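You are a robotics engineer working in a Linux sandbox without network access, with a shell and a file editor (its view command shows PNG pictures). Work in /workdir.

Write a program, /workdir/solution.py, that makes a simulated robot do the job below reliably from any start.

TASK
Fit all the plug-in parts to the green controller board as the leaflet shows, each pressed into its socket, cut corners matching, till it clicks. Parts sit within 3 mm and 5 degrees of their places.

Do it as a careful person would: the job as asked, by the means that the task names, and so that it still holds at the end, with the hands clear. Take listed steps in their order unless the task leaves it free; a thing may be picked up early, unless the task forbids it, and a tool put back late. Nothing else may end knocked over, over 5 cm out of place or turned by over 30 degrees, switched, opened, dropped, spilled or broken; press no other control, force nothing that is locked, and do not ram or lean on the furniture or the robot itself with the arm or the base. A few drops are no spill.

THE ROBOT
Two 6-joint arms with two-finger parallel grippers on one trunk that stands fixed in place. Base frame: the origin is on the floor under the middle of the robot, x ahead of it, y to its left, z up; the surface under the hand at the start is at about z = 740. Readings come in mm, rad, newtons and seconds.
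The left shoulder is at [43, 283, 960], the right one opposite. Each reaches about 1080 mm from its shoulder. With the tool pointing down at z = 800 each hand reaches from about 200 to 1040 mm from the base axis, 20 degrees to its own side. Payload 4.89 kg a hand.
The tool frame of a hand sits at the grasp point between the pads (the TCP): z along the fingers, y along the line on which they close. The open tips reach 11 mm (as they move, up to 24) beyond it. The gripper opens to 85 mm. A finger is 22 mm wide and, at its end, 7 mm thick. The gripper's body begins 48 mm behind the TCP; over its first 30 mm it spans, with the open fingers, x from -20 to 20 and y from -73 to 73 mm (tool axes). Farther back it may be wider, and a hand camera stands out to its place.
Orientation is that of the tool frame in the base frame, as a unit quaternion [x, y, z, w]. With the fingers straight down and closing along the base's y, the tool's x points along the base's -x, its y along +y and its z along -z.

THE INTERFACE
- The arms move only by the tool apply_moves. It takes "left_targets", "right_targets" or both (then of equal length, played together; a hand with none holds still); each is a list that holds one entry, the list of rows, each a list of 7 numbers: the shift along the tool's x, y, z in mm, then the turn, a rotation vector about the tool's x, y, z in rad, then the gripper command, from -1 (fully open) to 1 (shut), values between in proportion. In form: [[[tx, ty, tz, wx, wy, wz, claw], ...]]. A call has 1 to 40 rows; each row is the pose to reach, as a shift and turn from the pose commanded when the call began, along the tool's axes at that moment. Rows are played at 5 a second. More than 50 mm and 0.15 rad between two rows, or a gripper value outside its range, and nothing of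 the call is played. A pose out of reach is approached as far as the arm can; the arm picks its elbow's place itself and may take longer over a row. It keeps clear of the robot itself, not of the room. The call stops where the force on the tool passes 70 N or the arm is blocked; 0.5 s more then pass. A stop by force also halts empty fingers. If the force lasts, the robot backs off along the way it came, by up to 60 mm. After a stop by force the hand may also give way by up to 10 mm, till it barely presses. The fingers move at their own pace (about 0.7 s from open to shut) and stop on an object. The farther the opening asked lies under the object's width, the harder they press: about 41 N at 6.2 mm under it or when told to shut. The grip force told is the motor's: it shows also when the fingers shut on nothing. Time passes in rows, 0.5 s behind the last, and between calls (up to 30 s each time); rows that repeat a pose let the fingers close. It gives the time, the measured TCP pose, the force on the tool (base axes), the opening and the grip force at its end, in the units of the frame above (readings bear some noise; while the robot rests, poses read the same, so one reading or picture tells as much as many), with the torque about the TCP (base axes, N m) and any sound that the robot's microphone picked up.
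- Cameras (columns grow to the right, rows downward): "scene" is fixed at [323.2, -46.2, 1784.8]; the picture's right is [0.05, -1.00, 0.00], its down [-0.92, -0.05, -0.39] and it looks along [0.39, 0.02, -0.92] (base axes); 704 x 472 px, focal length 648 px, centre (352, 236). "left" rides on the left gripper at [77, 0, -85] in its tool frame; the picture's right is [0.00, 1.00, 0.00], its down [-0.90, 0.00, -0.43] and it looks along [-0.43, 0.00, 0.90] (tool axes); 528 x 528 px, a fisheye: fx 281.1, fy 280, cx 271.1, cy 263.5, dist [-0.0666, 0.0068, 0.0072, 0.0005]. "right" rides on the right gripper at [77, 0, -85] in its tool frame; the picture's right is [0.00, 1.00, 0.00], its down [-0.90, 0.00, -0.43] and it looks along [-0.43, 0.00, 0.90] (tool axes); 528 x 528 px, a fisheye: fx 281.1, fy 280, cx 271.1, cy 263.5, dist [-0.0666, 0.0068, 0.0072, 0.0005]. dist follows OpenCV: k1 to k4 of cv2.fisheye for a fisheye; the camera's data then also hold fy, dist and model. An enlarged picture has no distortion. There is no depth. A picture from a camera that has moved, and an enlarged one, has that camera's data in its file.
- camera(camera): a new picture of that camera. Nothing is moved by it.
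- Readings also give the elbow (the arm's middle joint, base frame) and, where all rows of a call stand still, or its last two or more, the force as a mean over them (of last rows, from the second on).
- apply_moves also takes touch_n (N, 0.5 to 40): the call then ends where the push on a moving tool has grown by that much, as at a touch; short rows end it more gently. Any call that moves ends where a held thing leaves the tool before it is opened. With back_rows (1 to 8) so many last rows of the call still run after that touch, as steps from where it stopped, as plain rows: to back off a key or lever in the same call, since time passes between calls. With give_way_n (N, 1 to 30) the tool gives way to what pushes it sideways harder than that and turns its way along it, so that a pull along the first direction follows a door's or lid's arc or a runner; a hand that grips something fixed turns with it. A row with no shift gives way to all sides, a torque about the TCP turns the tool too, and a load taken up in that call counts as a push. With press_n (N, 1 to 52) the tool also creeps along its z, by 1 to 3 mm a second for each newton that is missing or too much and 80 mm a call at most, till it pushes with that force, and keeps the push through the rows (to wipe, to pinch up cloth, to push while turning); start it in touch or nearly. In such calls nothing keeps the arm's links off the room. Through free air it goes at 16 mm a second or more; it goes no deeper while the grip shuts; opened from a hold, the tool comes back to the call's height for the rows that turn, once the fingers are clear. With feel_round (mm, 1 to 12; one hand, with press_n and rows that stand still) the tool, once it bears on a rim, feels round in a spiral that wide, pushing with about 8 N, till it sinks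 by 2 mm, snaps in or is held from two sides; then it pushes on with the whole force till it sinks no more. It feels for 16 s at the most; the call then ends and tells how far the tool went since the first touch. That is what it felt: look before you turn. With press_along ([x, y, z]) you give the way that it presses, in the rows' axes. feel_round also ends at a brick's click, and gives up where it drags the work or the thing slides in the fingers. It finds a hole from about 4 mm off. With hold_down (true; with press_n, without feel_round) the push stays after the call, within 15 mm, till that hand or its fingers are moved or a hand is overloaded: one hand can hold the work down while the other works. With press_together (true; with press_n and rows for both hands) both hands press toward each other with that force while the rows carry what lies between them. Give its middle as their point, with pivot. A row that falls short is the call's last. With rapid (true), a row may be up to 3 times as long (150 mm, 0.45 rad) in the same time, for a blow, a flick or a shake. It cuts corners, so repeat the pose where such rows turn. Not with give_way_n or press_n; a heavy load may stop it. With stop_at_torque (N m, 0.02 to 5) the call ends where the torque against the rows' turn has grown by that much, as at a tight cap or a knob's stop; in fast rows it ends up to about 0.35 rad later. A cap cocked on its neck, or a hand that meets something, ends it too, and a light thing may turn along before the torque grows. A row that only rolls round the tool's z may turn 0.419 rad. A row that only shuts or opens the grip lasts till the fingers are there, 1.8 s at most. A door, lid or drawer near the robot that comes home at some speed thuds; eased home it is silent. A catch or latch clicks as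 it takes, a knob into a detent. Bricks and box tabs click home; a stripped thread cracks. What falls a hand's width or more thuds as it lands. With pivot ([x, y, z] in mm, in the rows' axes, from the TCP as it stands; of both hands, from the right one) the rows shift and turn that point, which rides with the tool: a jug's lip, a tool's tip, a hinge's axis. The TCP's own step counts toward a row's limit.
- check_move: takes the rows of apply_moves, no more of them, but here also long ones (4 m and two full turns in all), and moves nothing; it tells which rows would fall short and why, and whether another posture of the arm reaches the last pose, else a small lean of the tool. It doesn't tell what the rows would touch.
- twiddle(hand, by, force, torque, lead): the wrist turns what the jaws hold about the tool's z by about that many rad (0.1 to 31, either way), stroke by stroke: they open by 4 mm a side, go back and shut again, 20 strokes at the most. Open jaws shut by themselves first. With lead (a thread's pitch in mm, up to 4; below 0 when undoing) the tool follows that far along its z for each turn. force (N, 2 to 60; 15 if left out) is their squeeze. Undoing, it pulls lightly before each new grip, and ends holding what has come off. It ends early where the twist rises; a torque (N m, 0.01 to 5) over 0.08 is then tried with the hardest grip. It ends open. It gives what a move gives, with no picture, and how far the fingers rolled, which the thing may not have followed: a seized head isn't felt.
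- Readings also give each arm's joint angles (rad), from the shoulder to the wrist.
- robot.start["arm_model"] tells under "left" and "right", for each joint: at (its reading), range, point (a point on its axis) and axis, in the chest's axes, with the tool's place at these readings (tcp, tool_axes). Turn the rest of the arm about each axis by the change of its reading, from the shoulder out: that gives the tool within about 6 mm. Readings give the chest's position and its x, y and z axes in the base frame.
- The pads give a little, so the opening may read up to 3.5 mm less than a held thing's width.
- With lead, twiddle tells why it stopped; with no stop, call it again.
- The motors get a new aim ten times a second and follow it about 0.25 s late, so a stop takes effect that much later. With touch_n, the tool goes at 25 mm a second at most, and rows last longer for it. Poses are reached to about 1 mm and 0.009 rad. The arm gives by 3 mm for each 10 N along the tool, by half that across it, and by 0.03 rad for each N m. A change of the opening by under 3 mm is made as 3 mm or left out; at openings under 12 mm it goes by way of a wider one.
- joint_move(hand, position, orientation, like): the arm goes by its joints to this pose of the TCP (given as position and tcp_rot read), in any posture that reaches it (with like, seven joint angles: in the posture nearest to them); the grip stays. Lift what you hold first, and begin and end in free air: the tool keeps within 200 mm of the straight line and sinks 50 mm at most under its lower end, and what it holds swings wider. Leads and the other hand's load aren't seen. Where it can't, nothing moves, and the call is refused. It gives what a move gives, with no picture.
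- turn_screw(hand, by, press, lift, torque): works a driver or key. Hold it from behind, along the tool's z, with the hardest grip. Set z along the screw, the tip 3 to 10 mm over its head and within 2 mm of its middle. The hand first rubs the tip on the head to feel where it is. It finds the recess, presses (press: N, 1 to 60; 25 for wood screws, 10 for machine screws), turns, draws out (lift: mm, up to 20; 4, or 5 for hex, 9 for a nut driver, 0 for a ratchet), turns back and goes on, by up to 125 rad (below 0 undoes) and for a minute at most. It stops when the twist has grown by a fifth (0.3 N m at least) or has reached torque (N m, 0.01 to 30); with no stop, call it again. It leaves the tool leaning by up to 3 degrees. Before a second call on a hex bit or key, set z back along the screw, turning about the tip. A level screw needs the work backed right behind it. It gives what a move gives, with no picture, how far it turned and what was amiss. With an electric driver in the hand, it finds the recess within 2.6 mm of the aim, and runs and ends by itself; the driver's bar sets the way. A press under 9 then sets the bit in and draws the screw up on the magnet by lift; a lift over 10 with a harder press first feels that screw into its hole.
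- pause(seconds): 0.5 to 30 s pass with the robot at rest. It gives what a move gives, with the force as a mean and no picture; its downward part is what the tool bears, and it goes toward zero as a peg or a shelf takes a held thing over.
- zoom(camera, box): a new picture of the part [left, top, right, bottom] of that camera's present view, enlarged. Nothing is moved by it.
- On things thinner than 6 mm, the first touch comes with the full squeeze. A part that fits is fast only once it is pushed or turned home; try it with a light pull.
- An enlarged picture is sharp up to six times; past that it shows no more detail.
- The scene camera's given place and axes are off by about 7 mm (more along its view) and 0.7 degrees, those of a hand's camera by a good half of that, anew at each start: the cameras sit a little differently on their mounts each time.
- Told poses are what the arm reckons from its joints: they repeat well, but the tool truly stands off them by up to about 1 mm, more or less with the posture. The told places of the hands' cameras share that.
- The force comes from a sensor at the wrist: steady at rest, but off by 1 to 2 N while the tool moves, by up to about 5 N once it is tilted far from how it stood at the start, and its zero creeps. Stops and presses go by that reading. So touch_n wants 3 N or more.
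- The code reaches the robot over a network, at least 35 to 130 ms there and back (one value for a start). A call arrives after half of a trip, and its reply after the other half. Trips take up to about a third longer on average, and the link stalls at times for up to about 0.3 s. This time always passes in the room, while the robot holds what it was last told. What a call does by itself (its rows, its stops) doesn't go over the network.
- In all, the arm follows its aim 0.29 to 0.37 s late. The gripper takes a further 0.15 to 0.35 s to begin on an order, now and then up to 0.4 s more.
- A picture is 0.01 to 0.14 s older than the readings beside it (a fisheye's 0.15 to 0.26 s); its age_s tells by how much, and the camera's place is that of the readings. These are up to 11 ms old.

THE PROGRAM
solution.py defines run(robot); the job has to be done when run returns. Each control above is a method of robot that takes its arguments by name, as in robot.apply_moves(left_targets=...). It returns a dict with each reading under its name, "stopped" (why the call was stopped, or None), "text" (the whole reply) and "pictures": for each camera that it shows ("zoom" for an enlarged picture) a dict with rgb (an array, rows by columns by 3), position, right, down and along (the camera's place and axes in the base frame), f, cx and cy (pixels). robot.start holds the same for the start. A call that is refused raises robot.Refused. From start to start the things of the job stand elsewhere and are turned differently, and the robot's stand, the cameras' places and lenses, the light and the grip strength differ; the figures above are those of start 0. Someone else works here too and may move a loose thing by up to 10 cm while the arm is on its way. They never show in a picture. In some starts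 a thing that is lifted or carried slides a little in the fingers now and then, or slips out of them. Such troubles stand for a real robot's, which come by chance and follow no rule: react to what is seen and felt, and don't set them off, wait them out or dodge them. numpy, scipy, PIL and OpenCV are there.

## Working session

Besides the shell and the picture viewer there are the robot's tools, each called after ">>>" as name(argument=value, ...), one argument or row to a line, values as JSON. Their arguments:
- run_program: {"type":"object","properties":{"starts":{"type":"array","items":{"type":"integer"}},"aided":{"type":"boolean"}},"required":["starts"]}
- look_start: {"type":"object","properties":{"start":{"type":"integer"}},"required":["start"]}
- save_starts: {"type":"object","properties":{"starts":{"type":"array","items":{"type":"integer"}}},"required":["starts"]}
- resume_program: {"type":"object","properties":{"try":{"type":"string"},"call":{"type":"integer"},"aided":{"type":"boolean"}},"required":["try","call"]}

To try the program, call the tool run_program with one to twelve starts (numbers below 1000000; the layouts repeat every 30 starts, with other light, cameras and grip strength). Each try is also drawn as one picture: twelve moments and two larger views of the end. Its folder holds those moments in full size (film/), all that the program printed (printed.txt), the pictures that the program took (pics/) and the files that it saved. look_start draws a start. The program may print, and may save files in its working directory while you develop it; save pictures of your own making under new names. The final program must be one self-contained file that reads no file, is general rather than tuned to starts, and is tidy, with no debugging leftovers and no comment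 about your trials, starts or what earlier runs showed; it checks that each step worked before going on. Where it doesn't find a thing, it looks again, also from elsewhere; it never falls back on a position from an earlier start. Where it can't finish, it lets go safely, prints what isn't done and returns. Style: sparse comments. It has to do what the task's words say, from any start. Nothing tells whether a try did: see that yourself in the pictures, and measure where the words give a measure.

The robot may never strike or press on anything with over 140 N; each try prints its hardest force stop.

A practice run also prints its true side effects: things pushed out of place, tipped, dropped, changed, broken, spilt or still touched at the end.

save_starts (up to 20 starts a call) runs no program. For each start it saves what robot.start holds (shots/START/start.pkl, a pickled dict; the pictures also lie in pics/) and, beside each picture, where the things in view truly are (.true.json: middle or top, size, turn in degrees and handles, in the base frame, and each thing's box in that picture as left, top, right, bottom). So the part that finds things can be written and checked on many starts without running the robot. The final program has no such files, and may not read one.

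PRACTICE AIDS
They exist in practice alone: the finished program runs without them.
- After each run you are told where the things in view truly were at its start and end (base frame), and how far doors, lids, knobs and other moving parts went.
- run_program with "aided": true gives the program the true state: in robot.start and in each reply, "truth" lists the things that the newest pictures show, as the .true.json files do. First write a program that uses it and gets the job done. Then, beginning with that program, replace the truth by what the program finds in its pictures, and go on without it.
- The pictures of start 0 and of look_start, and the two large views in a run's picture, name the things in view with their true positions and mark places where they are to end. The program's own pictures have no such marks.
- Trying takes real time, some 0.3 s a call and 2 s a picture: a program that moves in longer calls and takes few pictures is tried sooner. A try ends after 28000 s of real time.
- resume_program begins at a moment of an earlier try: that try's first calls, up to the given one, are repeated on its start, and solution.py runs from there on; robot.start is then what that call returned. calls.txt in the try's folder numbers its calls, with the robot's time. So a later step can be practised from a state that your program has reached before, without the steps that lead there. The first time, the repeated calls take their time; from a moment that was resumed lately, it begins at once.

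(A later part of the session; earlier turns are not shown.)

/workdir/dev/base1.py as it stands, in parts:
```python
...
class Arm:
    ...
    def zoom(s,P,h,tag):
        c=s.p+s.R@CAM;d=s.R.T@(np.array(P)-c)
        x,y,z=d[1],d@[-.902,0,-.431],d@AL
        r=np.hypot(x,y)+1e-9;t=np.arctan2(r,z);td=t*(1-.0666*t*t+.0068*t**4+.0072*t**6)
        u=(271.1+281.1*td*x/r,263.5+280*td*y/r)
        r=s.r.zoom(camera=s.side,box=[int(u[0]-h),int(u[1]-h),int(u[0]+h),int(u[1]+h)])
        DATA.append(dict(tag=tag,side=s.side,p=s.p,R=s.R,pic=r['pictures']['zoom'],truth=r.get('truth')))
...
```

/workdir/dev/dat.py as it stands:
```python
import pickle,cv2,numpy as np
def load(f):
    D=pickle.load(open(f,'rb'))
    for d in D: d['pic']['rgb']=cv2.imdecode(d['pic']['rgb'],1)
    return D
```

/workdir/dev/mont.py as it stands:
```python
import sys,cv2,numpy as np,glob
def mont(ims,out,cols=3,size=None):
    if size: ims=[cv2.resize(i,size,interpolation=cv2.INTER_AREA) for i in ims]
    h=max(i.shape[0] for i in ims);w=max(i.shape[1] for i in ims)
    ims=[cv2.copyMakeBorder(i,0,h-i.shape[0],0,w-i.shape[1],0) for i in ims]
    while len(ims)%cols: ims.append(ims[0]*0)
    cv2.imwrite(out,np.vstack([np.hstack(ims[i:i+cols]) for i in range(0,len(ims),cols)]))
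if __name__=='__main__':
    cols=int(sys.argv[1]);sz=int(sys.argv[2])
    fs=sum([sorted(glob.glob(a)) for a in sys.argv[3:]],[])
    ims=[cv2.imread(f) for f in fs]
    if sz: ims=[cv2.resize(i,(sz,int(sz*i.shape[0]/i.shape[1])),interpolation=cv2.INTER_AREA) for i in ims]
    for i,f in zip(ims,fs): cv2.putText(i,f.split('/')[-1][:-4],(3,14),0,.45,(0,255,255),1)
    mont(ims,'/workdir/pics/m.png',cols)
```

```bash
cd /workdir; cat src/d_pose.py src/g_scene.py
```

```text
def sphere(n):
    k = np.arange(n) + 0.5
    z, a = 1 - 2 * k / n, k * np.pi * (3 - 5 ** 0.5)
    return np.c_[np.sqrt(1 - z * z) * np.cos(a), np.sqrt(1 - z * z) * np.sin(a), z]


def rotations(ups, turns):
    """Rotations that raise each of the directions ups, at so many turns about the vertical."""
    raised = [swing(up, EZ) if up[2] > -0.999 else rot(EX * np.pi) for up in ups]
    return np.array([rot(EZ * 2 * np.pi * k / turns) @ R for R in raised for k in range(turns)])


SIGHT_LINES = sphere(240)
ANY_ROTATION = rotations([up for up in sphere(200) if up[1] >= 0], 30)
HALF_TURN = Pose(rot(EZ * np.pi), np.zeros(3))
EDGE_WORTH, SAMPLES, CELL = 3.0, 72, 1.5


def edge_weights(shape, index, on_outline, ray):
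    return shape.length[index] * np.linalg.norm(np.cross(shape.tangent[index], ray), axis=1) * np.where(on_outline, 1, 0.6)


def even_choice(weights):
    total = np.cumsum(weights)
    return np.searchsorted(total, (np.arange(SAMPLES) + 0.5) * total[-1] / SAMPLES), np.full(SAMPLES, total[-1] / SAMPLES)


@cache
def sights(kind):
    """From every side: indices of seen edge samples, of seen face samples, and what each is worth."""
    found = []
    for ray in SIGHT_LINES:
        edges, on_outline = kind.edges_seen(ray * 250)
        skin, facing = kind.skin_seen(ray * 250)
        i, length = even_choice(edge_weights(kind, edges, on_outline, ray))
        j, area = even_choice(facing)
        found.append((edges[i], skin[j], np.r_[length * EDGE_WORTH, area]))
    return [np.array(column) for column in zip(*found)]


class Sighting:
    """What a view shows round a point, resampled on a plane that faces the camera."""
    HALF, STEP = 48.0, CELL / 2

    def __init__(self, view, centre):
        self.view, self.distance = view, np.linalg.norm(view.eye - centre)
        self.frame = Pose(swing(EZ, unit(view.eye - centre)), centre)
        grid = plane_grid(self.frame, self.HALF, self.HALF, self.STEP)
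        self.shown = view.shows(grid)
        self.colours = view.colours(grid, self.STEP)
        bins = tuple(np.moveaxis(((self.colours + [1.5, 2, -3]) / [0.05, 0.05, 0.08]).astype(int).clip(0, 59), 2, 0))
        around = view.frames(grid) & (np.linalg.norm(grid - centre, axis=2) > 27)
        counts = np.zeros((60, 60, 60), 'f')
        np.add.at(counts, tuple(b[around] for b in bins), 1 / max(around.sum(), 500))
        common = (ndimage.uniform_filter(counts, 3)[bins] * 27 / 0.08).clip(0, 1)
        self.background = np.maximum(common, likeness(self.colours, 'table'))
        self.vote = cache(self.vote)
        self.edges = cache(self.edges)

    def flatten(self, local):
        return local[..., :2] * (self.distance / (self.distance - local[..., 2:]))

    def vote(self, material):
        return (likeness(self.colours, MATERIALS[material]) - self.background - 0.2) * self.shown

    def edges(self):
        """Edge strength for eight directions."""
        a, b, light = np.moveaxis(self.colours, 2, 0)
        image = np.dstack([a * 0.8, b * 0.8, light * 1.7]).astype('f')
        gx, gy = cv2.Sobel(image, -1, 0, 1) / 4, cv2.Sobel(image, -1, 1, 0) / 4
        total = np.linalg.norm(np.dstack([gx, gy]), axis=2) + 1e-6
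        maps = []
        for turn in np.arange(8) * np.pi / 8:
            share = np.linalg.norm(gy * np.cos(turn) - gx * np.sin(turn), axis=2) / total
            maps.append(((share ** 8 * total / (total + 0.12) - 0.2) * self.shown).astype('f'))
        return maps

    def rough_scores(self, kind, turns, centres):
        """Scores of a kind at each rotation, for each of that rotation's centres."""
        local = self.frame.R.T @ turns
        edges, skin, worth = (table[(local[:, 2] @ SIGHT_LINES.T).argmax(1)] for table in sights(kind))
        points = np.concatenate([kind.point[edges], kind.skin[skin]], 1) @ local.transpose(0, 2, 1)
        tangents = kind.tangent[edges] @ local.transpose(0, 2, 1)
        materials, slot = np.unique(kind.material, return_inverse=True)
        channel = np.c_[np.round(np.arctan2(tangents[..., 1], tangents[..., 0]) * 8 / np.pi).astype(int) % 8,
                        8 + slot[kind.skin_owner[skin]]]
        half, play = int(kind.radius / CELL) + 1, 13
        cell = np.round(self.flatten(points) / CELL).astype(int).clip(-half, half) + half
        size, margin = 2 * half + 1, round(self.HALF / CELL) - half - play
        maps = np.array([cv2.GaussianBlur(m.astype('f'), (0, 0), 1.0)[::2, ::2] for m in [*self.edges(), *map(self.vote, materials)]])
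        windows = sliding_window_view(maps[:, margin:len(maps[0]) - margin, margin:len(maps[0]) - margin], (2 * play + 1,) * 2, (1, 2))
        column = (channel * size + cell[..., 0]) * size + cell[..., 1]
        templates = sparse.csr_matrix((worth.ravel().astype('f'), column.ravel(), np.arange(len(turns) + 1) * 2 * SAMPLES),
                                      (len(turns), len(maps) * size * size))
        scores = templates @ windows.reshape(templates.shape[1], -1)
        shift = np.round(self.flatten(self.frame.inv()(centres)) / CELL).astype(int).clip(-play, play) + play
        return np.take_along_axis(scores, shift[..., 0] * (2 * play + 1) + shift[..., 1], 1)

    def assess(self, kind, pose):
        """Edge length that is matched and that is in sight; likewise the colour votes and their area."""
        eye = pose.inv()(self.view.eye)
        points, tangents, weights = edges_in(self.view, kind, pose)
        if len(points) < 10:
            return np.zeros(4)
        _, offset, contrast = self.view.find_edges(points, tangents, 1.0)
        tolerance = 0.3 + 0.35 * self.view.pixel_size(pose.p)
        matched = weights @ (contrast / (contrast + 0.03) * np.exp(-(offset / tolerance) ** 2))
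        index, facing = kind.skin_seen(eye)
        cell = np.round((self.flatten((self.frame.inv() * pose)(kind.skin[index])) + self.HALF) / self.STEP).astype(int)
        i, j = cell.clip(0, len(self.shown) - 1).T
        material = kind.material[kind.skin_owner[index]]
        votes = sum((self.vote(m)[i, j] * facing)[material == m].sum() for m in set(material))
        return np.array([matched, weights.sum(), votes, facing @ self.shown[i, j]])


def edges_in(view, shape, pose):
    eye = pose.inv()(view.eye)
    index, on_outline = shape.edges_seen(eye)
    points = pose(shape.point[index])
    shown = view.shows(points)
    return points[shown], shape.tangent[index[shown]] @ pose.R.T, edge_weights(shape, index, on_outline, unit(eye))[shown]


def refine(shape, pose, views, slack, axes=np.eye(3), reaches=(2.5, 1.6, 1.0, 0.7)):
    """Moves a pose onto the edges in the views; slack says how far it may go along and about the axes."""
    start, shifts = pose, np.zeros((len(views), 3))
    prior = np.r_[slack, [0.4 if len(views) > 1 else 0.01] * shifts.size] ** -2.0
    for reach in reaches:
        blocks = [np.zeros((0, len(prior) + 2))]
        for k, view in enumerate(views):
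            points, tangents, weights = edges_in(view, shape, pose.moved(shifts[k]))
            if len(points) > 10:
                across, offset, contrast = view.find_edges(points, tangents, reach)
                J = np.zeros((len(points), len(prior)))
                J[:, :3], J[:, 3:6], J[:, 6 + 3 * k:9 + 3 * k] = across @ axes, np.cross(points - pose.p, across) @ axes, across
                trust = weights * contrast / (contrast + 0.08) / (0.35 + 0.5 * view.pixel_size(pose.p)) ** 2
                blocks.append(np.c_[J, offset, trust])
        A = np.vstack(blocks)
        pull = np.r_[(start.p - pose.p) @ axes, rotvec(start.R @ pose.R.T) @ axes, -shifts.ravel()]
        x = robust_step(A[:, :-2], A[:, -2], A[:, -1], reach / 3, prior, pull)
        pose, shifts = Pose(rot(axes @ x[3:6]) @ pose.R, pose.p + axes @ x[:3]), shifts + x[6:].reshape(-1, 3)
    return pose, shifts


class Fit:
    """A kind of part at the pose, near a first guess, that suits the sightings best."""

    def __init__(self, kind, guess, sightings, slack, **options):
        self.kind = kind
        self.pose, shifts = refine(kind, guess, [s.view for s in sightings], slack, **options)
        matched, length, votes, area = np.mean([s.assess(kind, self.pose.moved(d)) for s, d in zip(sightings, shifts)], 0)
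        self.score = EDGE_WORTH * (matched - 0.35 * length) + votes - 12 * np.mean(shifts ** 2)
        self.edge_share, self.colour_share = matched / max(length, 20), votes / max(area, 50)
        self.quality = self.edge_share + self.colour_share / 2


def guesses(kind, sightings, floors, resting, keep):
    """The likeliest poses round the sightings' centre, the part's lowest point at one of the heights floors."""
    turns = rotations(np.array(kind.rests)[[0, 2, 4, 5]], 36) if resting else ANY_ROTATION
    grid = plane_grid(level(sightings[0].frame.p * [1, 1, 0]), 12, 12, CELL if resting else 2).reshape(-1, 3)
    grid = np.vstack([grid + EZ * z for z in floors])
    centres = (grid - EZ * (turns[:, 2] @ kind.corners.T).min(1)[:, None, None]).astype('f')
    scores = sum(s.rough_scores(kind, turns, centres) for s in sightings) / len(sightings)
    best, found = scores.max(1), []
    for _ in range(keep):
        k = best.argmax()
        found.append((best[k], Pose(turns[k], centres[k, scores[k].argmax()])))
        for same in (turns[k], turns[k] @ HALF_TURN.R):
            best[(turns * same).sum((1, 2)) > 1 + 2 * np.cos(rad(25))] = -np.inf
    return found


def sightings_of(views, centre, most=3):
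    """The sharpest of the views that show a place, from well separate points."""
    chosen = []
    for view in sorted(views, key=lambda v: v.pixel_size(centre)):
        if (view.shows(centre[None], 18 / view.pixel_size(centre))[0] and len(chosen) < most
                and all(np.linalg.norm(view.eye - other.eye) > 25 for other in chosen)):
            chosen.append(view)
    return [Sighting(view, centre) for view in chosen]


def best_fit(kind, sightings, floors, thorough):
    """The best pose of a kind, lying on a side or, where the ground is uneven or thorough is asked, tilted."""
    flat = len(floors) == 1
    rough = guesses(kind, sightings, floors, True, 3)
    fits = [Fit(kind, pose, sightings, (9, 9, 0.3 if flat else 4, 0.02, 0.02, 0.5))
            for score, pose in rough if score > 0.6 * rough[0][0] or pose is rough[0][1]]
    best = max(fits, key=lambda f: f.score)
    if (thorough and best.quality < 0.95) or (not flat and best.quality > 0.4):
        tilted = [Fit(kind, pose, sightings, (9, 9, 4, 0.3, 0.3, 0.3)) for _, pose in guesses(kind, sightings, floors, False, 4)]
        best = max([best] + [f for f in tilted if f.score > best.score + 15], key=lambda f: f.score)
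    best.pose = best.pose.moved(EZ * max(floors[0] - best.pose(kind.corners)[:, 2].min(), 0))
    return best


def best_colour(fit, sightings):
    """Of the kinds that differ from a fit's kind in colour alone, the one that the sightings suit best."""
    alike = [kind for kind in KINDS.values() if np.allclose(kind.size, fit.kind.size)]
    return max(alike, key=lambda kind: sum(s.assess(kind, fit.pose)[2] for s in sightings))


def is_lead_plug(fit, sightings, table):
    if fit.kind.colour != LEAD_PLUG.colour:
        return False
    rival = best_fit(LEAD_PLUG, sightings, np.array([table]), False)
    return rival.score > fit.score and rival.edge_share > fit.edge_share and np.linalg.norm(rival.pose.p - fit.pose.p) < 12


def key_side(fit, sightings, expected):
    """Of a fit's pose and that pose turned round, the one whose cut corners show, or else the expected one."""
    turned = fit.pose * HALF_TURN
    margin = 6 * np.sign((expected.R * (fit.pose.R - turned.R)).sum())
    if fit.kind.keyed:
        a, b = (Fit(fit.kind, pose, sightings, (3, 3, 3, 0.1, 0.1, 0.1), reaches=(1.6, 1, 0.7)) for pose in (fit.pose, turned))
        margin += a.score - b.score
    return fit.pose if margin >= 0 else turned


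def reads_backward(kind, pose, view):
    """Whether the lettering on top of a part shows that it is turned round from a pose."""
    text, width, height, sign = LETTERING[kind.name]
    letters = cv2.putText(np.zeros((60, 200), np.uint8), text, (5, 50), cv2.FONT_HERSHEY_SIMPLEX, 1.5, 255, 5)
    x, y, w, h = cv2.boundingRect(letters)
    pattern = cv2.resize(letters[y:y + h, x:x + w].astype('f'), (round(5 * width), round(5 * height)), interpolation=cv2.INTER_AREA)
    pattern = detail(cv2.GaussianBlur(pattern / 800, (0, 0), 1))
    top = sign * view.sample(plane_grid(pose * level(-kind.foot), width / 2 + 3, height / 2 + 1.5, 0.2))[..., 2].T
    forward, backward = (cv2.matchTemplate(detail(t), pattern, cv2.TM_CCOEFF_NORMED).max() for t in (top[::-1], top[:, ::-1]))
    return backward > forward + 0.08


class Snapshot:
    """The edges of a held part that the hand's camera sees run from finger to finger, in the tool's frame."""

    def __init__(self, kind, tool, held, view):
        self.kind, self.held, self.tool_in_view = kind, held, view.told.inv() * tool
        points, tangents, self.weights = edges_in(view, kind, tool * held)
        if len(points):
            across, offset, contrast = view.find_edges(points, tangents, 1.6)
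            self.points, self.tangents = tool.inv()(points + across * offset[:, None]), tangents @ tool.R
            self.weights *= self.tangents[:, 1] ** 2 * contrast / (contrast + 0.06)

    def agreement(self, tool, view):
        _, offset, contrast = view.find_edges(tool(self.points), self.tangents @ tool.R.T, 0.7)
        return self.weights @ (contrast / (contrast + 0.015) * np.exp(-(offset / 0.4) ** 2)) / self.weights.sum()

    def slip(self, view):
        """How the part has since slid and swivelled, or spun if it is round, between the pads; None if it hasn't."""
        tool = view.told * self.tool_in_view
        unmoved = self.agreement(tool, view) if self.weights.sum() > 3 else 1
        if unmoved > 0.65:
            return None
        down = unit(-tool.R[2] * [1, 0, 1])
        hinges = [(EZ * 17, EY, 0.35), (self.held.p, self.held.R[:, 2], 0.15)][:1 + self.kind.round]
        best = unmoved + 0.15, None
        for (point, axis, stiffness), slide, turn in product(hinges, np.arange(-3, 14, 0.6), rad(np.arange(-45, 46, 3))):
            slip = Pose(rot(axis * turn), point + down * slide) * level(-point)
            score = self.agreement(tool * slip, view) - 0.005 * abs(slide) - stiffness * abs(turn)
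            best = max(best, (score, slip), key=lambda b: b[0])
        return best[1]


CORNER, CELLS = np.array([100, -900]), (1200, 1800)
POCKET_WIDTHS = {-1: ((27, 19, 19), (30, 19, 27), (19, 23, 27)), 1: ((19, 44, 19), (19, 19, 27), (30, 27, 34))}
TRAY, POCKET, WALL = 6.5, 12.0, 3000.0


def cells(points):
    index = np.rint(points[..., :2] - CORNER).astype(int)
    return index[..., 0].clip(0, CELLS[0] - 1), index[..., 1].clip(0, CELLS[1] - 1)


def paint(image, points, value):
    cv2.fillConvexPoly(image, cv2.convexHull(np.stack(cells(points)[::-1], 1).astype(np.int32)), value)


def widen(image, by):
    return cv2.dilate(image, np.ones((2 * by + 1,) * 2, np.uint8))


def ground_grid(z, step):
    x, y = np.meshgrid(np.arange(0, CELLS[0], step) + CORNER[0], np.arange(0, CELLS[1], step) + CORNER[1], indexing='ij')
    return np.stack(np.broadcast_arrays(x, y, z), -1).astype('f')


def colour_cast(views):
    """How far a camera's colours are off, judged by the table."""
    seen = np.vstack([chroma(view.log[::8, ::8]).reshape(-1, 3) for view in views])[:, :2]
    return np.median(seen[seen[:, 1] - seen[:, 0] > 0.25], 0) - (-0.30, 0.19)


def bare_table(views, z):
    """Where any view shows the table's own colour."""
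    grid = ground_grid(z, 2)
    bare = np.zeros(grid.shape[:2], bool)
    for view in views:
        colours = chroma(view.log) - [*view.camera.cast, 0]
        blue = likeness(colours, 'table') > 0.5
        if blue.sum() > 2000:
            blue &= colours[..., 2] > np.median(colours[blue, 2]) - 0.7
            bare |= (view.sample(grid, blue.astype('f')) > 0.7) & view.frames(grid)
    labels, _ = ndimage.label(bare)
    bare &= np.bincount(labels.ravel())[labels] > 300
    return cv2.resize(bare.astype(np.uint8), CELLS[::-1], interpolation=cv2.INTER_NEAREST)


class Part:
    def __init__(self, kind, pose):
        self.kind, self.pose = kind, pose
        self.socket = None
        self.examined = self.clicked = False

    @property
    def upright(self):
        return self.pose.R[2, 2] > np.cos(rad(14))


class Scene:
    """The bench as a map of heights, with the parts on it."""

    def __init__(self, views, board, fitted, false_finds):
        self.board, self.table = board, board.p[2] - RIM_HEIGHT
        self.parts, self.false_finds = list(fitted), false_finds
        for part in self.parts:
            part.pose = seat(board, part.socket)
        self.bare = bare_table(views, self.table)
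        rows, columns = np.flatnonzero(self.bare.sum(1) > 100), np.flatnonzero(self.bare.sum(0) > 150)
        self.front, self.back, self.right = rows[0], rows[-1], columns[0]
        self.taken = 1 - self.bare
        self.taken[:self.front + 8] = self.taken[self.back - 5:] = self.taken[:, :self.right + 8] = 0
        paint(self.taken, board(box(284, 162, 0, 0, (0, -2))), 0)
        self.low = np.zeros(CELLS, 'f')
        for side in (-1, 1):
            self.add_tray(side)
        self.add_board()
        self.tall = self.furniture()

    def add_tray(self, side):
        around, best = self.board * level([side * 250, 0, 0]), (0.5, None)
        for turn in rad(np.arange(-40, 40, 1.0)):
            frame = around * level([0, 0, 0], turn)
            image = self.taken[cells(plane_grid(frame, 200, 200, 2))].astype('f')
            pattern = np.pad(np.ones((79, 74), 'f'), 4, constant_values=-1) / (79 * 74)
            _, score, _, (j, i) = cv2.minMaxLoc(cv2.matchTemplate(image, pattern, cv2.TM_CCORR))
            best = max(best, (score, frame * level([2 * i - 114, 2 * j - 119, 0])), key=lambda b: b[0])
        tray = best[1]
        if tray is not None:
            paint(self.taken, tray(box(170, 160, 0, 0)), 0)
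            paint(self.low, tray(box(158, 148, 0, 0)), TRAY)
            for y, widths in zip((48, 0, -48), POCKET_WIDTHS[side]):
                for x, width in zip((-50, 0, 50), widths):
                    paint(self.low, tray(box(width, 18, 0, 0, (x, y))), POCKET)

    def add_board(self):
        paint(self.low, self.board(box(275, 151, 0, 0, (0, -2))), RIM_HEIGHT - 3.5)
        paint(self.low, self.board(box(242, 151, 0, 0, (0, -2))), RIM_HEIGHT - 6)
        paint(self.low, self.board(box(26, 12, 0, 0, (-74, -48))), RIM_HEIGHT + 8)
        for _, name, x, y in PLAN:
            paint(self.low, self.board(stack((KINDS[name].rim, 0), at=(x, y))), RIM_HEIGHT)

    def furniture(self):
        """Walls, the leaflet that leans back, and whatever else is large: a low box with a card behind it."""
        large = cv2.morphologyEx(self.taken, cv2.MORPH_OPEN, np.ones((47, 47), np.uint8))
        large = self.taken & widen(large, 12)
        self.taken[widen(large, 4) > 0] = 0
        behind = cells(self.board(np.array([0, 260.0, 0])))
        labels, _ = ndimage.label(large[:behind[0] + 30])
        leaflet = (labels == max(labels[behind], 0.5)).any(0)
        depth = np.cumsum(np.maximum.accumulate(large, 0), 0, dtype='f')
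        tall = np.where(leaflet, 8 + 1.9 * depth, np.maximum(100, 1.9 * depth - 150)).clip(0, 290) * large
        tall = tall.astype('f')
        tall[:-25, ~leaflet] = np.maximum(tall[:-25], tall[25:].clip(0, 100))[:, ~leaflet]
        tall[self.back - 50:] = tall[:, :self.right] = WALL
        return tall

    def heights(self, without=None):
        """The height of what stands on each square millimetre; leads and other small things count as low obstacles."""
        clutter = cv2.morphologyEx(self.taken, cv2.MORPH_OPEN, np.ones((3, 3), np.uint8)) * np.float32(18)
        height = np.maximum(np.maximum(self.low, clutter), widen(self.tall, 5)) + np.float32(self.table)
        for part in self.parts:
            if part is not without:
                points = part.pose(part.kind.skin)
                np.maximum.at(height, cells(points), points[:, 2])
        return widen(height, 2)

    def floors(self, centre):
        """The heights at which the lowest point of a part may lie round a place."""
        i, j = cells(centre)
        near = self.low[max(i - 28, 0):i + 28, max(j - 28, 0):j + 28]
        highest = near.max() + (25 if near.max() > POCKET and any(p.socket for p in self.parts) else 0)
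        return self.table + np.linspace(near.min(), highest, int(np.ceil((highest - near.min()) / 4.5)) + 1)

    def peaks(self, grid, share, floor):
        """Where a share stands out, off the furniture and off fixtures higher than floor; the plainest first."""
        share = share * ((widen(self.tall, 4) == 0) & (widen(self.low, 7) <= floor))[::3, ::3]
        share[:self.front // 3] = 0
        share = cv2.GaussianBlur(share, (0, 0), 1.6) - 0.7 * cv2.blur(share, (25, 25))
        peaks = (share > 0.2) & (share == widen(share, 5))
        return list(grid[peaks][np.argsort(-share[peaks])])

    def places_with(self, colour, views, grid, shown):
        total = sum(view.sample(grid, likeness(chroma(view.log) - [*view.camera.cast, 0], colour)) * mask
                    for view, mask in zip(views, shown))
        share = total / np.maximum(shown.sum(0, 'f'), 1)
        return self.peaks(grid, share, {'grey': 0, 'black': 0, 'green': POCKET}.get(colour, WALL))

    def other_places(self, views, grid, shown):
        """Where colour alone may not give a part away: wherever the table is covered, and all over the trays and the board."""
        covered = cv2.blur(1 - bare_table(views, self.table + 8).astype('f'), (11, 11))[::3, ::3] * shown.any(0)
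        covered[:self.front // 3 + 6] = 0
        spots = [place for place in self.peaks(grid, covered, 0) if self.vacant(place, 14)]
        return spots[:40] + list(grid[::7, ::7][widen(self.low, 12)[::21, ::21] > 0])

    def unexplained(self):
        """Where the map has something of a part's size that is no known part, the nearest to the board first."""
        blobs = cv2.morphologyEx(self.taken, cv2.MORPH_OPEN, np.ones((11, 11), np.uint8))
        places = cv2.connectedComponentsWithStats(blobs)[3][1:, ::-1] + CORNER
        distance = np.linalg.norm(places - self.board.p[:2], axis=1)
        return [places[k] for k in np.argsort(distance) if distance[k] < 520]

    def vacant(self, point, room=12):
        return all(np.linalg.norm((point - part.pose.p)[:2]) > room for part in self.parts)

    def identify(self, kinds, centre, views):
        """The best fit of any of the kinds near a place, or None."""
        for _ in range(2):
            sightings = sightings_of(views, centre)
            if not sightings:
                return None
            fit = max((best_fit(kind, sightings, self.floors(centre), False) for kind in kinds), key=lambda f: f.score)
            if np.abs(fit.pose.p - centre)[:2].max() < 10 or fit.quality < 0.3:
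                break
            centre = fit.pose.p
        return None if is_lead_plug(fit, sightings, self.table) else fit

    def lacking(self, kind):
        return sum(name == kind.name for _, name, _, _ in PLAN) - sum(part.kind is kind for part in self.parts)

    def on_board(self, place):
        return self.low[cells(place)] > POCKET

    def buried(self, fit):
        points = fit.pose(fit.kind.skin)
        return np.mean(points[:, 2] < self.table + self.low[cells(points)] - 4) > 0.2

    def adopt(self, fits, least):
        for fit in sorted(filter(None, fits), key=lambda f: -f.quality):
            doubted = any(kind is fit.kind and np.linalg.norm(place - fit.pose.p) < 10 for kind, place in self.false_finds)
            if fit.quality > least + 0.3 * doubted and self.lacking(fit.kind) and self.vacant(fit.pose.p) and not self.buried(fit):
                self.parts.append(Part(fit.kind, fit.pose))
                cv2.circle(self.taken, tuple(map(int, cells(fit.pose.p)[::-1])), int(fit.kind.radius) + 8, 0, -1)

    def find_parts(self, views, anywhere):
        """Adds the parts that the views show and the map lacks."""
        grid = ground_grid(self.table + 11 + self.low[::3, ::3], 3)
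        shown = np.array([view.shows(grid) for view in views])
        fits = []
        for colours in ('blue',), ('red',), ('orange',), ('yellow',), ('green',), ('grey', 'white'), ('black',):
            kinds = [kind for kind in KINDS.values() if kind.colour in colours]
            if any(map(self.lacking, kinds)):
                for place in self.places_with(colours[0], views, grid, shown)[:24]:
                    if self.vacant(place, 14) and (anywhere or not self.on_board(place)):
                        fits.append(self.identify(kinds, place, views))
                self.adopt(fits, 0.8)
        kinds, rough = list(filter(self.lacking, KINDS.values())), []
        for place in self.other_places(views, grid, shown) if kinds else ():
            if self.vacant(place, 8) and (anywhere or not self.on_board(place)):
                sightings = sightings_of(views, place, 2)
                rough += [(*guesses(kind, sightings, self.floors(place)[::2], True, 1)[0], kind) for kind in kinds if sightings]
        rough.sort(key=lambda r: -r[0])
        for kind in kinds:
            places = [pose.p for _, pose, which in rough if which is kind and self.vacant(pose.p)]
            fits += islice(filter(None, (self.identify([kind], place, views) for place in places[:20])), 6)
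        self.adopt(fits, 0.5)
```

```bash
cd /workdir; cp solution.py dev/candidate2.py; md5sum solution.py
```

```text
b72dccace01b19d48a120076c3de8806  solution.py
```

>>> run_program(
  starts=[24,25,26,27],
)

```text
start 24: the program ran to its end; ended at 251 s after 196 calls; force stops 0; side effects: none; picture: runs/041_start24/film.png
truly, at the start (base frame, mm): grey timer module middle [785.0, -460.0, 747.0], turned -123.0 degrees; blue relay board middle [431.0, -313.0, 749.0], turned -85.0 degrees; blue relay board middle [733.0, 3.0, 749.0], turned 155.0 degrees; blue relay board middle [693.0, 141.0, 756.0], turned 66.0 degrees; black buzzer board middle [734.0, -172.0, 753.0], turned -122.0 degrees; orange fuse carrier middle [611.0, 70.0, 746.0], turned 172.0 degrees; red fuse carrier middle [620.0, -494.0, 746.0], turned 144.0 degrees; red lamp board middle [742.0, 292.0, 748.0], turned -54.0 degrees; yellow lamp board middle [571.0, -515.0, 748.0], turned -151.0 degrees; green lamp board middle [536.0, 96.0, 748.0], turned -46.0 degrees; green lamp board middle [630.0, -277.0, 755.0], turned -80.0 degrees; red lamp board middle [453.0, -33.0, 748.0], turned 38.0 degrees; yellow lamp board middle [447.0, 111.0, 748.0], turned -166.0 degrees; white coding block middle [448.0, -444.0, 746.0], turned 159.0 degrees; orange terminal block middle [437.0, 33.0, 747.0], turned 13.0 degrees; grey terminal block middle [810.0, -327.0, 747.0], turned -72.0 degrees
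truly, at the end (base frame, mm): grey timer module middle [785.0, -460.0, 747.0], turned -123.0 degrees; blue relay board middle [431.0, -313.0, 749.0], turned -85.0 degrees; blue relay board middle [733.0, 3.0, 749.0], turned 155.0 degrees; blue relay board middle [693.0, 141.0, 756.0], turned 66.0 degrees; black buzzer board middle [734.0, -172.0, 753.0], turned -122.0 degrees; orange fuse carrier middle [611.0, 70.0, 746.0], turned 172.0 degrees; red fuse carrier middle [620.0, -494.0, 746.0], turned 144.0 degrees; red lamp board middle [742.0, 292.0, 748.0], turned -54.0 degrees; yellow lamp board middle [571.0, -515.0, 748.0], turned -151.0 degrees; green lamp board middle [536.0, 96.0, 748.0], turned -46.0 degrees; green lamp board middle [630.0, -277.0, 755.0], turned -80.0 degrees; red lamp board middle [453.0, -33.0, 748.0], turned 38.0 degrees; yellow lamp board middle [447.0, 111.0, 748.0], turned -166.0 degrees; white coding block middle [448.0, -444.0, 746.0], turned 159.0 degrees; orange terminal block middle [437.0, 33.0, 747.0], turned 13.0 degrees; grey terminal block middle [810.0, -327.0, 747.0], turned -72.0 degrees
while surveying: the board's sockets can't be made out
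while surveying: the board's sockets can't be made out
while surveying: the board's sockets can't be made out
Giving up: the bench can't be mapped
Not done: BZ1, TIMER, K1, K2, K3, F2, F1, GREEN 1, GREEN 2, YELLOW 1, YELLOW 2, RED 1, RED 2, CALL KEYS, 12 V IN, CODE, OUT A, OUT B

start 25: the program ran to its end; ended at 1882 s after 997 calls; force stops 0; side effects: none; picture: runs/041_start25/film.png
truly, at the start (base frame, mm): grey timer module middle [509.0, -150.0, 747.0], turned -57.0 degrees; blue relay board middle [647.0, -333.0, 752.0], turned -4.0 degrees; blue relay board middle [507.0, 219.0, 749.0], turned 26.0 degrees; blue relay board middle [522.0, 417.0, 749.0], turned -8.0 degrees; black buzzer board middle [565.0, 305.0, 753.0], turned 115.0 degrees; orange fuse carrier middle [854.0, 262.0, 746.0], turned -21.0 degrees; red fuse carrier middle [518.0, -24.0, 746.0], turned -117.0 degrees; red lamp board middle [859.0, 330.0, 748.0], turned -67.0 degrees; yellow lamp board middle [550.0, -243.0, 748.0], turned 2.0 degrees; green lamp board middle [779.0, 111.0, 748.0], turned 37.0 degrees; green lamp board middle [694.0, -400.0, 748.0], turned 53.0 degrees; red lamp board middle [462.0, -225.0, 748.0], turned -39.0 degrees; yellow lamp board middle [664.0, 170.0, 748.0], turned 150.0 degrees; white coding block middle [631.0, -269.0, 753.0], turned -78.0 degrees; orange terminal block middle [795.0, 226.0, 747.0], turned 157.0 degrees; grey terminal block middle [771.0, -179.0, 751.0], turned 127.0 degrees
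truly, at the end (base frame, mm): grey timer module middle [709.0, 98.0, 778.0], turned -89.0 degrees; blue relay board middle [709.0, 1.0, 775.0], turned -90.0 degrees; blue relay board middle [709.0, 40.0, 775.0], turned -91.0 degrees; blue relay board middle [710.0, -38.0, 775.0], turned -90.0 degrees; black buzzer board middle [710.0, -86.0, 774.0], turned -90.0 degrees; orange fuse carrier middle [661.0, 112.0, 773.0], turned -89.0 degrees; red fuse carrier middle [661.0, 74.0, 773.0], turned -90.0 degrees; red lamp board middle [662.0, -72.0, 777.0], turned -91.0 degrees; yellow lamp board middle [662.0, -99.0, 777.0], turned -90.0 degrees; green lamp board middle [661.0, -18.0, 777.0], turned -90.0 degrees; green lamp board middle [662.0, -45.0, 777.0], turned -89.0 degrees; red lamp board middle [661.0, 36.0, 777.0], turned -90.0 degrees; yellow lamp board middle [661.0, 9.0, 777.0], turned -90.0 degrees; white coding block middle [613.0, 116.0, 774.0], turned -90.0 degrees; orange terminal block middle [613.0, 44.0, 773.0], turned -90.0 degrees; grey terminal block middle [613.0, 4.0, 773.0], turned -90.0 degrees
K1: the relay is not where it was seen
All parts are fitted.

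start 26: the program ran to its end; ended at 1970 s after 1011 calls; force stops 0; side effects: none; picture: runs/041_start26/film.png
truly, at the start (base frame, mm): grey timer module middle [718.0, -248.0, 753.0], turned 45.0 degrees; blue relay board middle [642.0, -370.0, 749.0], turned 171.0 degrees; blue relay board middle [732.0, -34.0, 749.0], turned -155.0 degrees; blue relay board middle [565.0, 410.0, 749.0], turned 1.0 degrees; black buzzer board middle [439.0, 197.0, 753.0], turned -68.0 degrees; orange fuse carrier middle [568.0, 336.0, 753.0], turned 122.0 degrees; red fuse carrier middle [623.0, -160.0, 751.0], turned 179.0 degrees; red lamp board middle [492.0, -14.0, 748.0], turned -129.0 degrees; yellow lamp board middle [459.0, -243.0, 748.0], turned 9.0 degrees; green lamp board middle [614.0, 363.0, 748.0], turned 52.0 degrees; green lamp board middle [719.0, 96.0, 748.0], turned -114.0 degrees; red lamp board middle [667.0, -272.0, 755.0], turned -128.0 degrees; yellow lamp board middle [798.0, 290.0, 748.0], turned 53.0 degrees; white coding block middle [532.0, -240.0, 746.0], turned -99.0 degrees; orange terminal block middle [669.0, 401.0, 747.0], turned 102.0 degrees; grey terminal block middle [454.0, -357.0, 747.0], turned -41.0 degrees
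truly, at the end (base frame, mm): grey timer module middle [660.0, 98.0, 778.0], turned -90.0 degrees; blue relay board middle [660.0, -38.0, 775.0], turned -90.0 degrees; blue relay board middle [660.0, 40.0, 775.0], turned -90.0 degrees; blue relay board middle [660.0, 1.0, 775.0], turned -90.0 degrees; black buzzer board middle [660.0, -86.0, 774.0], turned -90.0 degrees; orange fuse carrier middle [612.0, 112.0, 773.0], turned -90.0 degrees; red fuse carrier middle [612.0, 74.0, 773.0], turned -90.0 degrees; red lamp board middle [612.0, 36.0, 777.0], turned -90.0 degrees; yellow lamp board middle [612.0, 9.0, 777.0], turned -90.0 degrees; green lamp board middle [612.0, -45.0, 777.0], turned -89.0 degrees; green lamp board middle [612.0, -18.0, 777.0], turned -90.0 degrees; red lamp board middle [612.0, -72.0, 777.0], turned -90.0 degrees; yellow lamp board middle [612.0, -99.0, 777.0], turned -91.0 degrees; white coding block middle [564.0, 116.0, 774.0], turned -90.0 degrees; orange terminal block middle [564.0, 44.0, 773.0], turned -90.0 degrees; grey terminal block middle [564.0, 4.0, 773.0], turned -90.0 degrees
TIMER: stopped in row 18 (right hand): the held thing left the tool; the commanded pose is now the measured one
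All parts are fitted.

start 27: the program ran to its end; ended at 2003 s after 1031 calls; force stops 0; side effects: none; picture: runs/041_start27/film.png
truly, at the start (base frame, mm): grey timer module middle [373.0, -170.0, 747.0], turned 38.0 degrees; blue relay board middle [655.0, -407.0, 749.0], turned -93.0 degrees; blue relay board middle [716.0, 392.0, 749.0], turned -81.0 degrees; blue relay board middle [461.0, 337.0, 749.0], turned 146.0 degrees; black buzzer board middle [363.0, 92.0, 753.0], turned 117.0 degrees; orange fuse carrier middle [557.0, 182.0, 752.0], turned -77.0 degrees; red fuse carrier middle [723.0, -11.0, 746.0], turned 33.0 degrees; red lamp board middle [770.0, 293.0, 748.0], turned -100.0 degrees; yellow lamp board middle [456.0, -297.0, 748.0], turned 107.0 degrees; green lamp board middle [471.0, 280.0, 748.0], turned -165.0 degrees; green lamp board middle [697.0, -313.0, 755.0], turned -58.0 degrees; red lamp board middle [715.0, -375.0, 748.0], turned -163.0 degrees; yellow lamp board middle [889.0, 228.0, 748.0], turned -94.0 degrees; white coding block middle [708.0, -170.0, 753.0], turned -179.0 degrees; orange terminal block middle [507.0, 389.0, 747.0], turned 11.0 degrees; grey terminal block middle [480.0, 3.0, 747.0], turned 17.0 degrees
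truly, at the end (base frame, mm): grey timer module middle [660.0, 98.0, 778.0], turned -89.0 degrees; blue relay board middle [660.0, -38.0, 775.0], turned -90.0 degrees; blue relay board middle [660.0, 1.0, 775.0], turned -90.0 degrees; blue relay board middle [660.0, 40.0, 775.0], turned -89.0 degrees; black buzzer board middle [660.0, -86.0, 774.0], turned -90.0 degrees; orange fuse carrier middle [612.0, 112.0, 773.0], turned -89.0 degrees; red fuse carrier middle [612.0, 74.0, 773.0], turned -90.0 degrees; red lamp board middle [612.0, 36.0, 777.0], turned -90.0 degrees; yellow lamp board middle [612.0, 9.0, 777.0], turned -90.0 degrees; green lamp board middle [612.0, -18.0, 777.0], turned -90.0 degrees; green lamp board middle [612.0, -45.0, 777.0], turned -90.0 degrees; red lamp board middle [612.0, -72.0, 777.0], turned -90.0 degrees; yellow lamp board middle [612.0, -99.0, 777.0], turned -91.0 degrees; white coding block middle [564.0, 116.0, 774.0], turned -90.0 degrees; orange terminal block middle [564.0, 44.0, 773.0], turned -90.0 degrees; grey terminal block middle [564.0, 4.0, 773.0], turned -90.0 degrees
BZ1: the buzzer doesn't go in
BZ1: stopped in row 4 (right hand): the held thing left the tool; the commanded pose is now the measured one
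OUT A: stopped in row 15 (right hand): the held thing left the tool; the commanded pose is now the measured one
All parts are fitted.
```

```bash
cd /workdir; export OMP_NUM_THREADS=1 OPENBLAS_NUM_THREADS=1; ls runs/041_start24/pics/*.png | sed 's/.*\///' | sort -n | tr '\n' ' '; python3 - <<'E'
import glob,cv2,sys,re
sys.path.insert(0,'dev')
from mont import mont
ims=[]
fs=sorted(glob.glob(f'runs/041_start24/pics/*zoom.png'),key=lambda f:int(f.split('/')[-1].split('_')[0]))
for f in fs[:32]:
    i=cv2.imread(f);i=cv2.resize(i,(250,250),interpolation=cv2.INTER_AREA);cv2.putText(i,f.split('/')[-1],(3,14),0,.5,(0,255,255),1);ims.append(i)
mont(ims,'pics/m.png',8)
E
cat dev/lib.py dev/t19.py
```

```text
000_left.png 000_right.png 000_scene.png 006_zoom.png 007_zoom.png 010_zoom.png 012_zoom.png 014_zoom.png 015_zoom.png 018_zoom.png 020_zoom.png 022_zoom.png 023_zoom.png 026_zoom.png 028_zoom.png 033_zoom.png 034_zoom.png 037_zoom.png 039_zoom.png 041_zoom.png 042_zoom.png 045_zoom.png 047_zoom.png 049_zoom.png 050_zoom.png 053_zoom.png 055_zoom.png 062_zoom.png 065_zoom.png 069_zoom.png 071_zoom.png 074_zoom.png 076_zoom.png 079_zoom.png 085_zoom.png 086_zoom.png 089_zoom.png 091_zoom.png 093_zoom.png 094_zoom.png 097_zoom.png 099_zoom.png 101_zoom.png 102_zoom.png 104_zoom.png 107_zoom.png 112_zoom.png 113_zoom.png 115_zoom.png 118_zoom.png 120_zoom.png 121_zoom.png 123_zoom.png 125_zoom.png 128_zoom.png 129_zoom.png 131_zoom.png 133_zoom.png 140_zoom.png 142_zoom.png 146_zoom.png 148_zoom.png 151_zoom.png 153_zoom.png 155_zoom.png 161_zoom.png 162_zoom.png 164_zoom.png 166_zoom.png 169_zoom.png 170_zoom.png 172_zoom.png 174_zoom.png 176_zoom.png 177_zoom.png 179_zoom.png 181_zoom.png 186_zoom.png 187_zoom.png 189_zoom.png 191_zoom.png 193_zoom.png 194_zoom.png 197_zoom.png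 199_zoom.png 201_zoom.png 202_zoom.png 204_zoom.png 206_zoom.png 213_zoom.png 216_zoom.png 219_zoom.png 221_zoom.png 224_zoom.png 226_zoom.png 228_zoom.png import glob,pickle,sys,time
sys.path.insert(0,'/workdir/dev')
for f in sorted(glob.glob('/workdir/src/*.py')): exec(compile(open(f).read(),f,'exec'))
from mont import mont
from dat import load
np.set_printoptions(precision=2,suppress=True,linewidth=170)
class Fake:
    def __init__(s,start): s.start=start
def views_of(D,H):
    for d in D:
        d['v']=View(d['pic'],H[d['side']].camera,[planes_of(Pose(d['R'],d['p'])(s)) for s in fingers(d.get('w',85))])
def dataset(f):
    D=load(f);st=D[0].get('start') or pickle.load(open('/workdir/shots/%s/start.pkl'%f.split('start')[-1].split('/')[0],'rb'))
    H={s:Hand(Fake(st),s) for s in('left','right')};views_of(D,H);return D,H
def tpose(t): return Pose(rot([0,0,rad(t['yaw'])])@rot([rad(t['tilt']),0,0]),t['centre'])
def tkind(t):
    return [k for k in KINDS if all(w in t['name'] for w in k.split())][0]
def ready(f):
    D,H=dataset(f'/workdir/runs/{f}/data.pkl')
    for s,h in H.items():
        V=[d['v'] for d in D if d['tag']=='board' and d['side']==s]
        sc,b=match_board(V[0],level([620,0,767.5],-np.pi/2),200,[0],2.0)
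        h.board,ok=calibrate(h.camera,V,b,.3)
        if not ok: print('cal bad',f,s)
        c=np.vstack([chroma(v.log[::6,::6]).reshape(-1,3) for v in [d['v'] for d in D if d['tag']=='survey' and d['side']==s]])
        k=(c[:,1]-c[:,0]>.3)&(c[:,1]>0);h.camera.cast=np.median(c[k,:2],0)-[-.30,.19]
    T=D[0].get('all') or D[0]['start']['truth']
    return D,H,T
def perr(k,F,T):
    a=[np.degrees(np.linalg.norm(rotvec(F.R.T@T.R@S))) for S in (np.eye(3),HALF_TURN.R)]
    return np.linalg.norm(F.p-T.p).round(1),round(min(a),1),'FLIP' if a[1]<a[0] and k.keyed else ''
def overlay(v,k,F,half=None,size=240):
    im=np.clip(np.exp(v.log)-20,0,255).astype('uint8')[:,:,::-1].copy();u=v.project(F.p);h=half or 32/v.pixel_size(F.p);s=size/2/h
    M=np.array([[s,0,size/2-s*u[0]],[0,s,size/2-s*u[1]]]);im=cv2.warpAffine(im,M,(size,size),flags=cv2.INTER_CUBIC)
    if k is not None:
        for q in (v.project(edges_in(v,k,F)[0])*s+M[:,2]).round().astype(int):
            if 0<=q.min() and q.max()<size: im[q[1],q[0]]=(255,0,255)
    return im
import os,hashlib
_h=hashlib.md5(open('/workdir/src/b_models.py','rb').read()).hexdigest()[:6];_f=f'/tmp/sights_{_h}.pkl'
if not os.path.exists(_f): pickle.dump({n:sights(k) for n,k in KINDS.items()},open(_f,'wb'))
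_S=pickle.load(open(_f,"rb"));_sights=sights;sights=lambda k:_S.get(k.name) or _sights(k)
def scene_of(n):
    P,d,b=pickle.load(open(f'/tmp/scene_start{n}.pkl','rb'));S=Scene.__new__(Scene);S.__dict__.update(d);S.board=Pose(*b);S.parts=[Part(KINDS[k],Pose(R,p)) for k,R,p in P]
    st=pickle.load(open(f'/workdir/shots/{n}/start.pkl','rb'));H=[Hand(Fake(st),s) for s in('left','right')];H[0].other,H[1].other=H[1],H[0]
    return S,H
import json
def run_view(folder,i,mount=None):
    F=[f for f in sorted(glob.glob(f'/workdir/runs/{folder}/pics/*zoom.png'),key=lambda f:int(f.split('/')[-1].split('_')[0]))]
    j=json.load(open(F[i-1][:-4]+'.json'));j['rgb']=cv2.imread(F[i-1])[:,:,::-1]
    class C: pass
    C.mount=mount or Pose(np.eye(3),np.zeros(3));C.cast=np.zeros(2)
    return j,C
from lib import *
import re
class Cam:
    def __init__(s): s.mount=Pose(np.eye(3),np.zeros(3));s.cast=np.zeros(2)
def pic(folder,i):
    return run_view(folder,i)[0]
def replay(folder,first=1,n_extra=6,fitted={},cams=None,width=(85,85)):
    L=open(f'/workdir/runs/{folder}/log.txt').read()
    tabs=re.findall(r'table (\w+) ([\d.]+)',L);cal=re.findall(r'calib \d+ \[([^\]]*)\] True \[([^\]]*)\] \[([^\]]*)\]',L)
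    C={};B={}
    for (s,z),(b,p,r) in zip(tabs,cal):
        C[s]=Cam();C[s].mount=Pose(rot(rad(np.array(r.split(),float))),np.array(p.split(),float));B[s]=np.array(b.split(),float)
    close,wide=[],[]
    for h in range(2):
        P=[pic(folder,first+12*h+k) for k in range(12)];side='left' if P[0]['position'][1]>0 else 'right';mine=[]
        for k,j in enumerate(P):
            tool=Pose(DOWN,j['position']-DOWN@LENS);v=View(j,C[side],[planes_of(tool(s)) for s in fingers(width[h])])
            (wide if k and np.allclose(j['position'],P[k-1]['position'],atol=1) else mine).append(v)
        C[side].cast=colour_cast(mine);close+=mine
    order=['left','right'] if side=='left' else ['right','left']
    extra=[View(pic(folder,first+24+k),C[order[k>=n_extra//2]]) for k in range(n_extra)]
    board=match_board(extra[0],level((B['left']+B['right'])/2,-np.pi/2),3,rad(np.arange(-6,6.1,.5)),1.0,fitted)[1]
    parts=[]
    for s in PLAN:
        if s[0] in fitted: p=Part(KINDS[s[1]],None);p.socket=s;parts.append(p)
    return Scene(close+wide,board,parts,[]),close+extra,L
if __name__=='__main__':
  for f in sys.argv[1:]:
    if f=='second': S,V,L=replay('032_start10',80,2,dict.fromkeys(['BZ1','TIMER','K1','K2']),width=(0,85))
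    else: S,V,L=replay(f)
    t=time.time();S.find_parts(V,f=='second')
    ex=[(k,np.array(p.split(),float)) for k,p in re.findall(r'examine ([a-z ]+) \[([^\]]*)\]',L)]
    odd=[(p.kind.name,p.pose.p.round()) for p in S.parts if not p.socket and min([np.linalg.norm(q-p.pose.p) for k,q in ex if k==p.kind.name]+[99])>8]
    print(f,'t %.0f'%(time.time()-t),len(S.parts),'lack',[k.name for k in KINDS.values() if S.lacking(k)],'odd',odd,flush=True)
```

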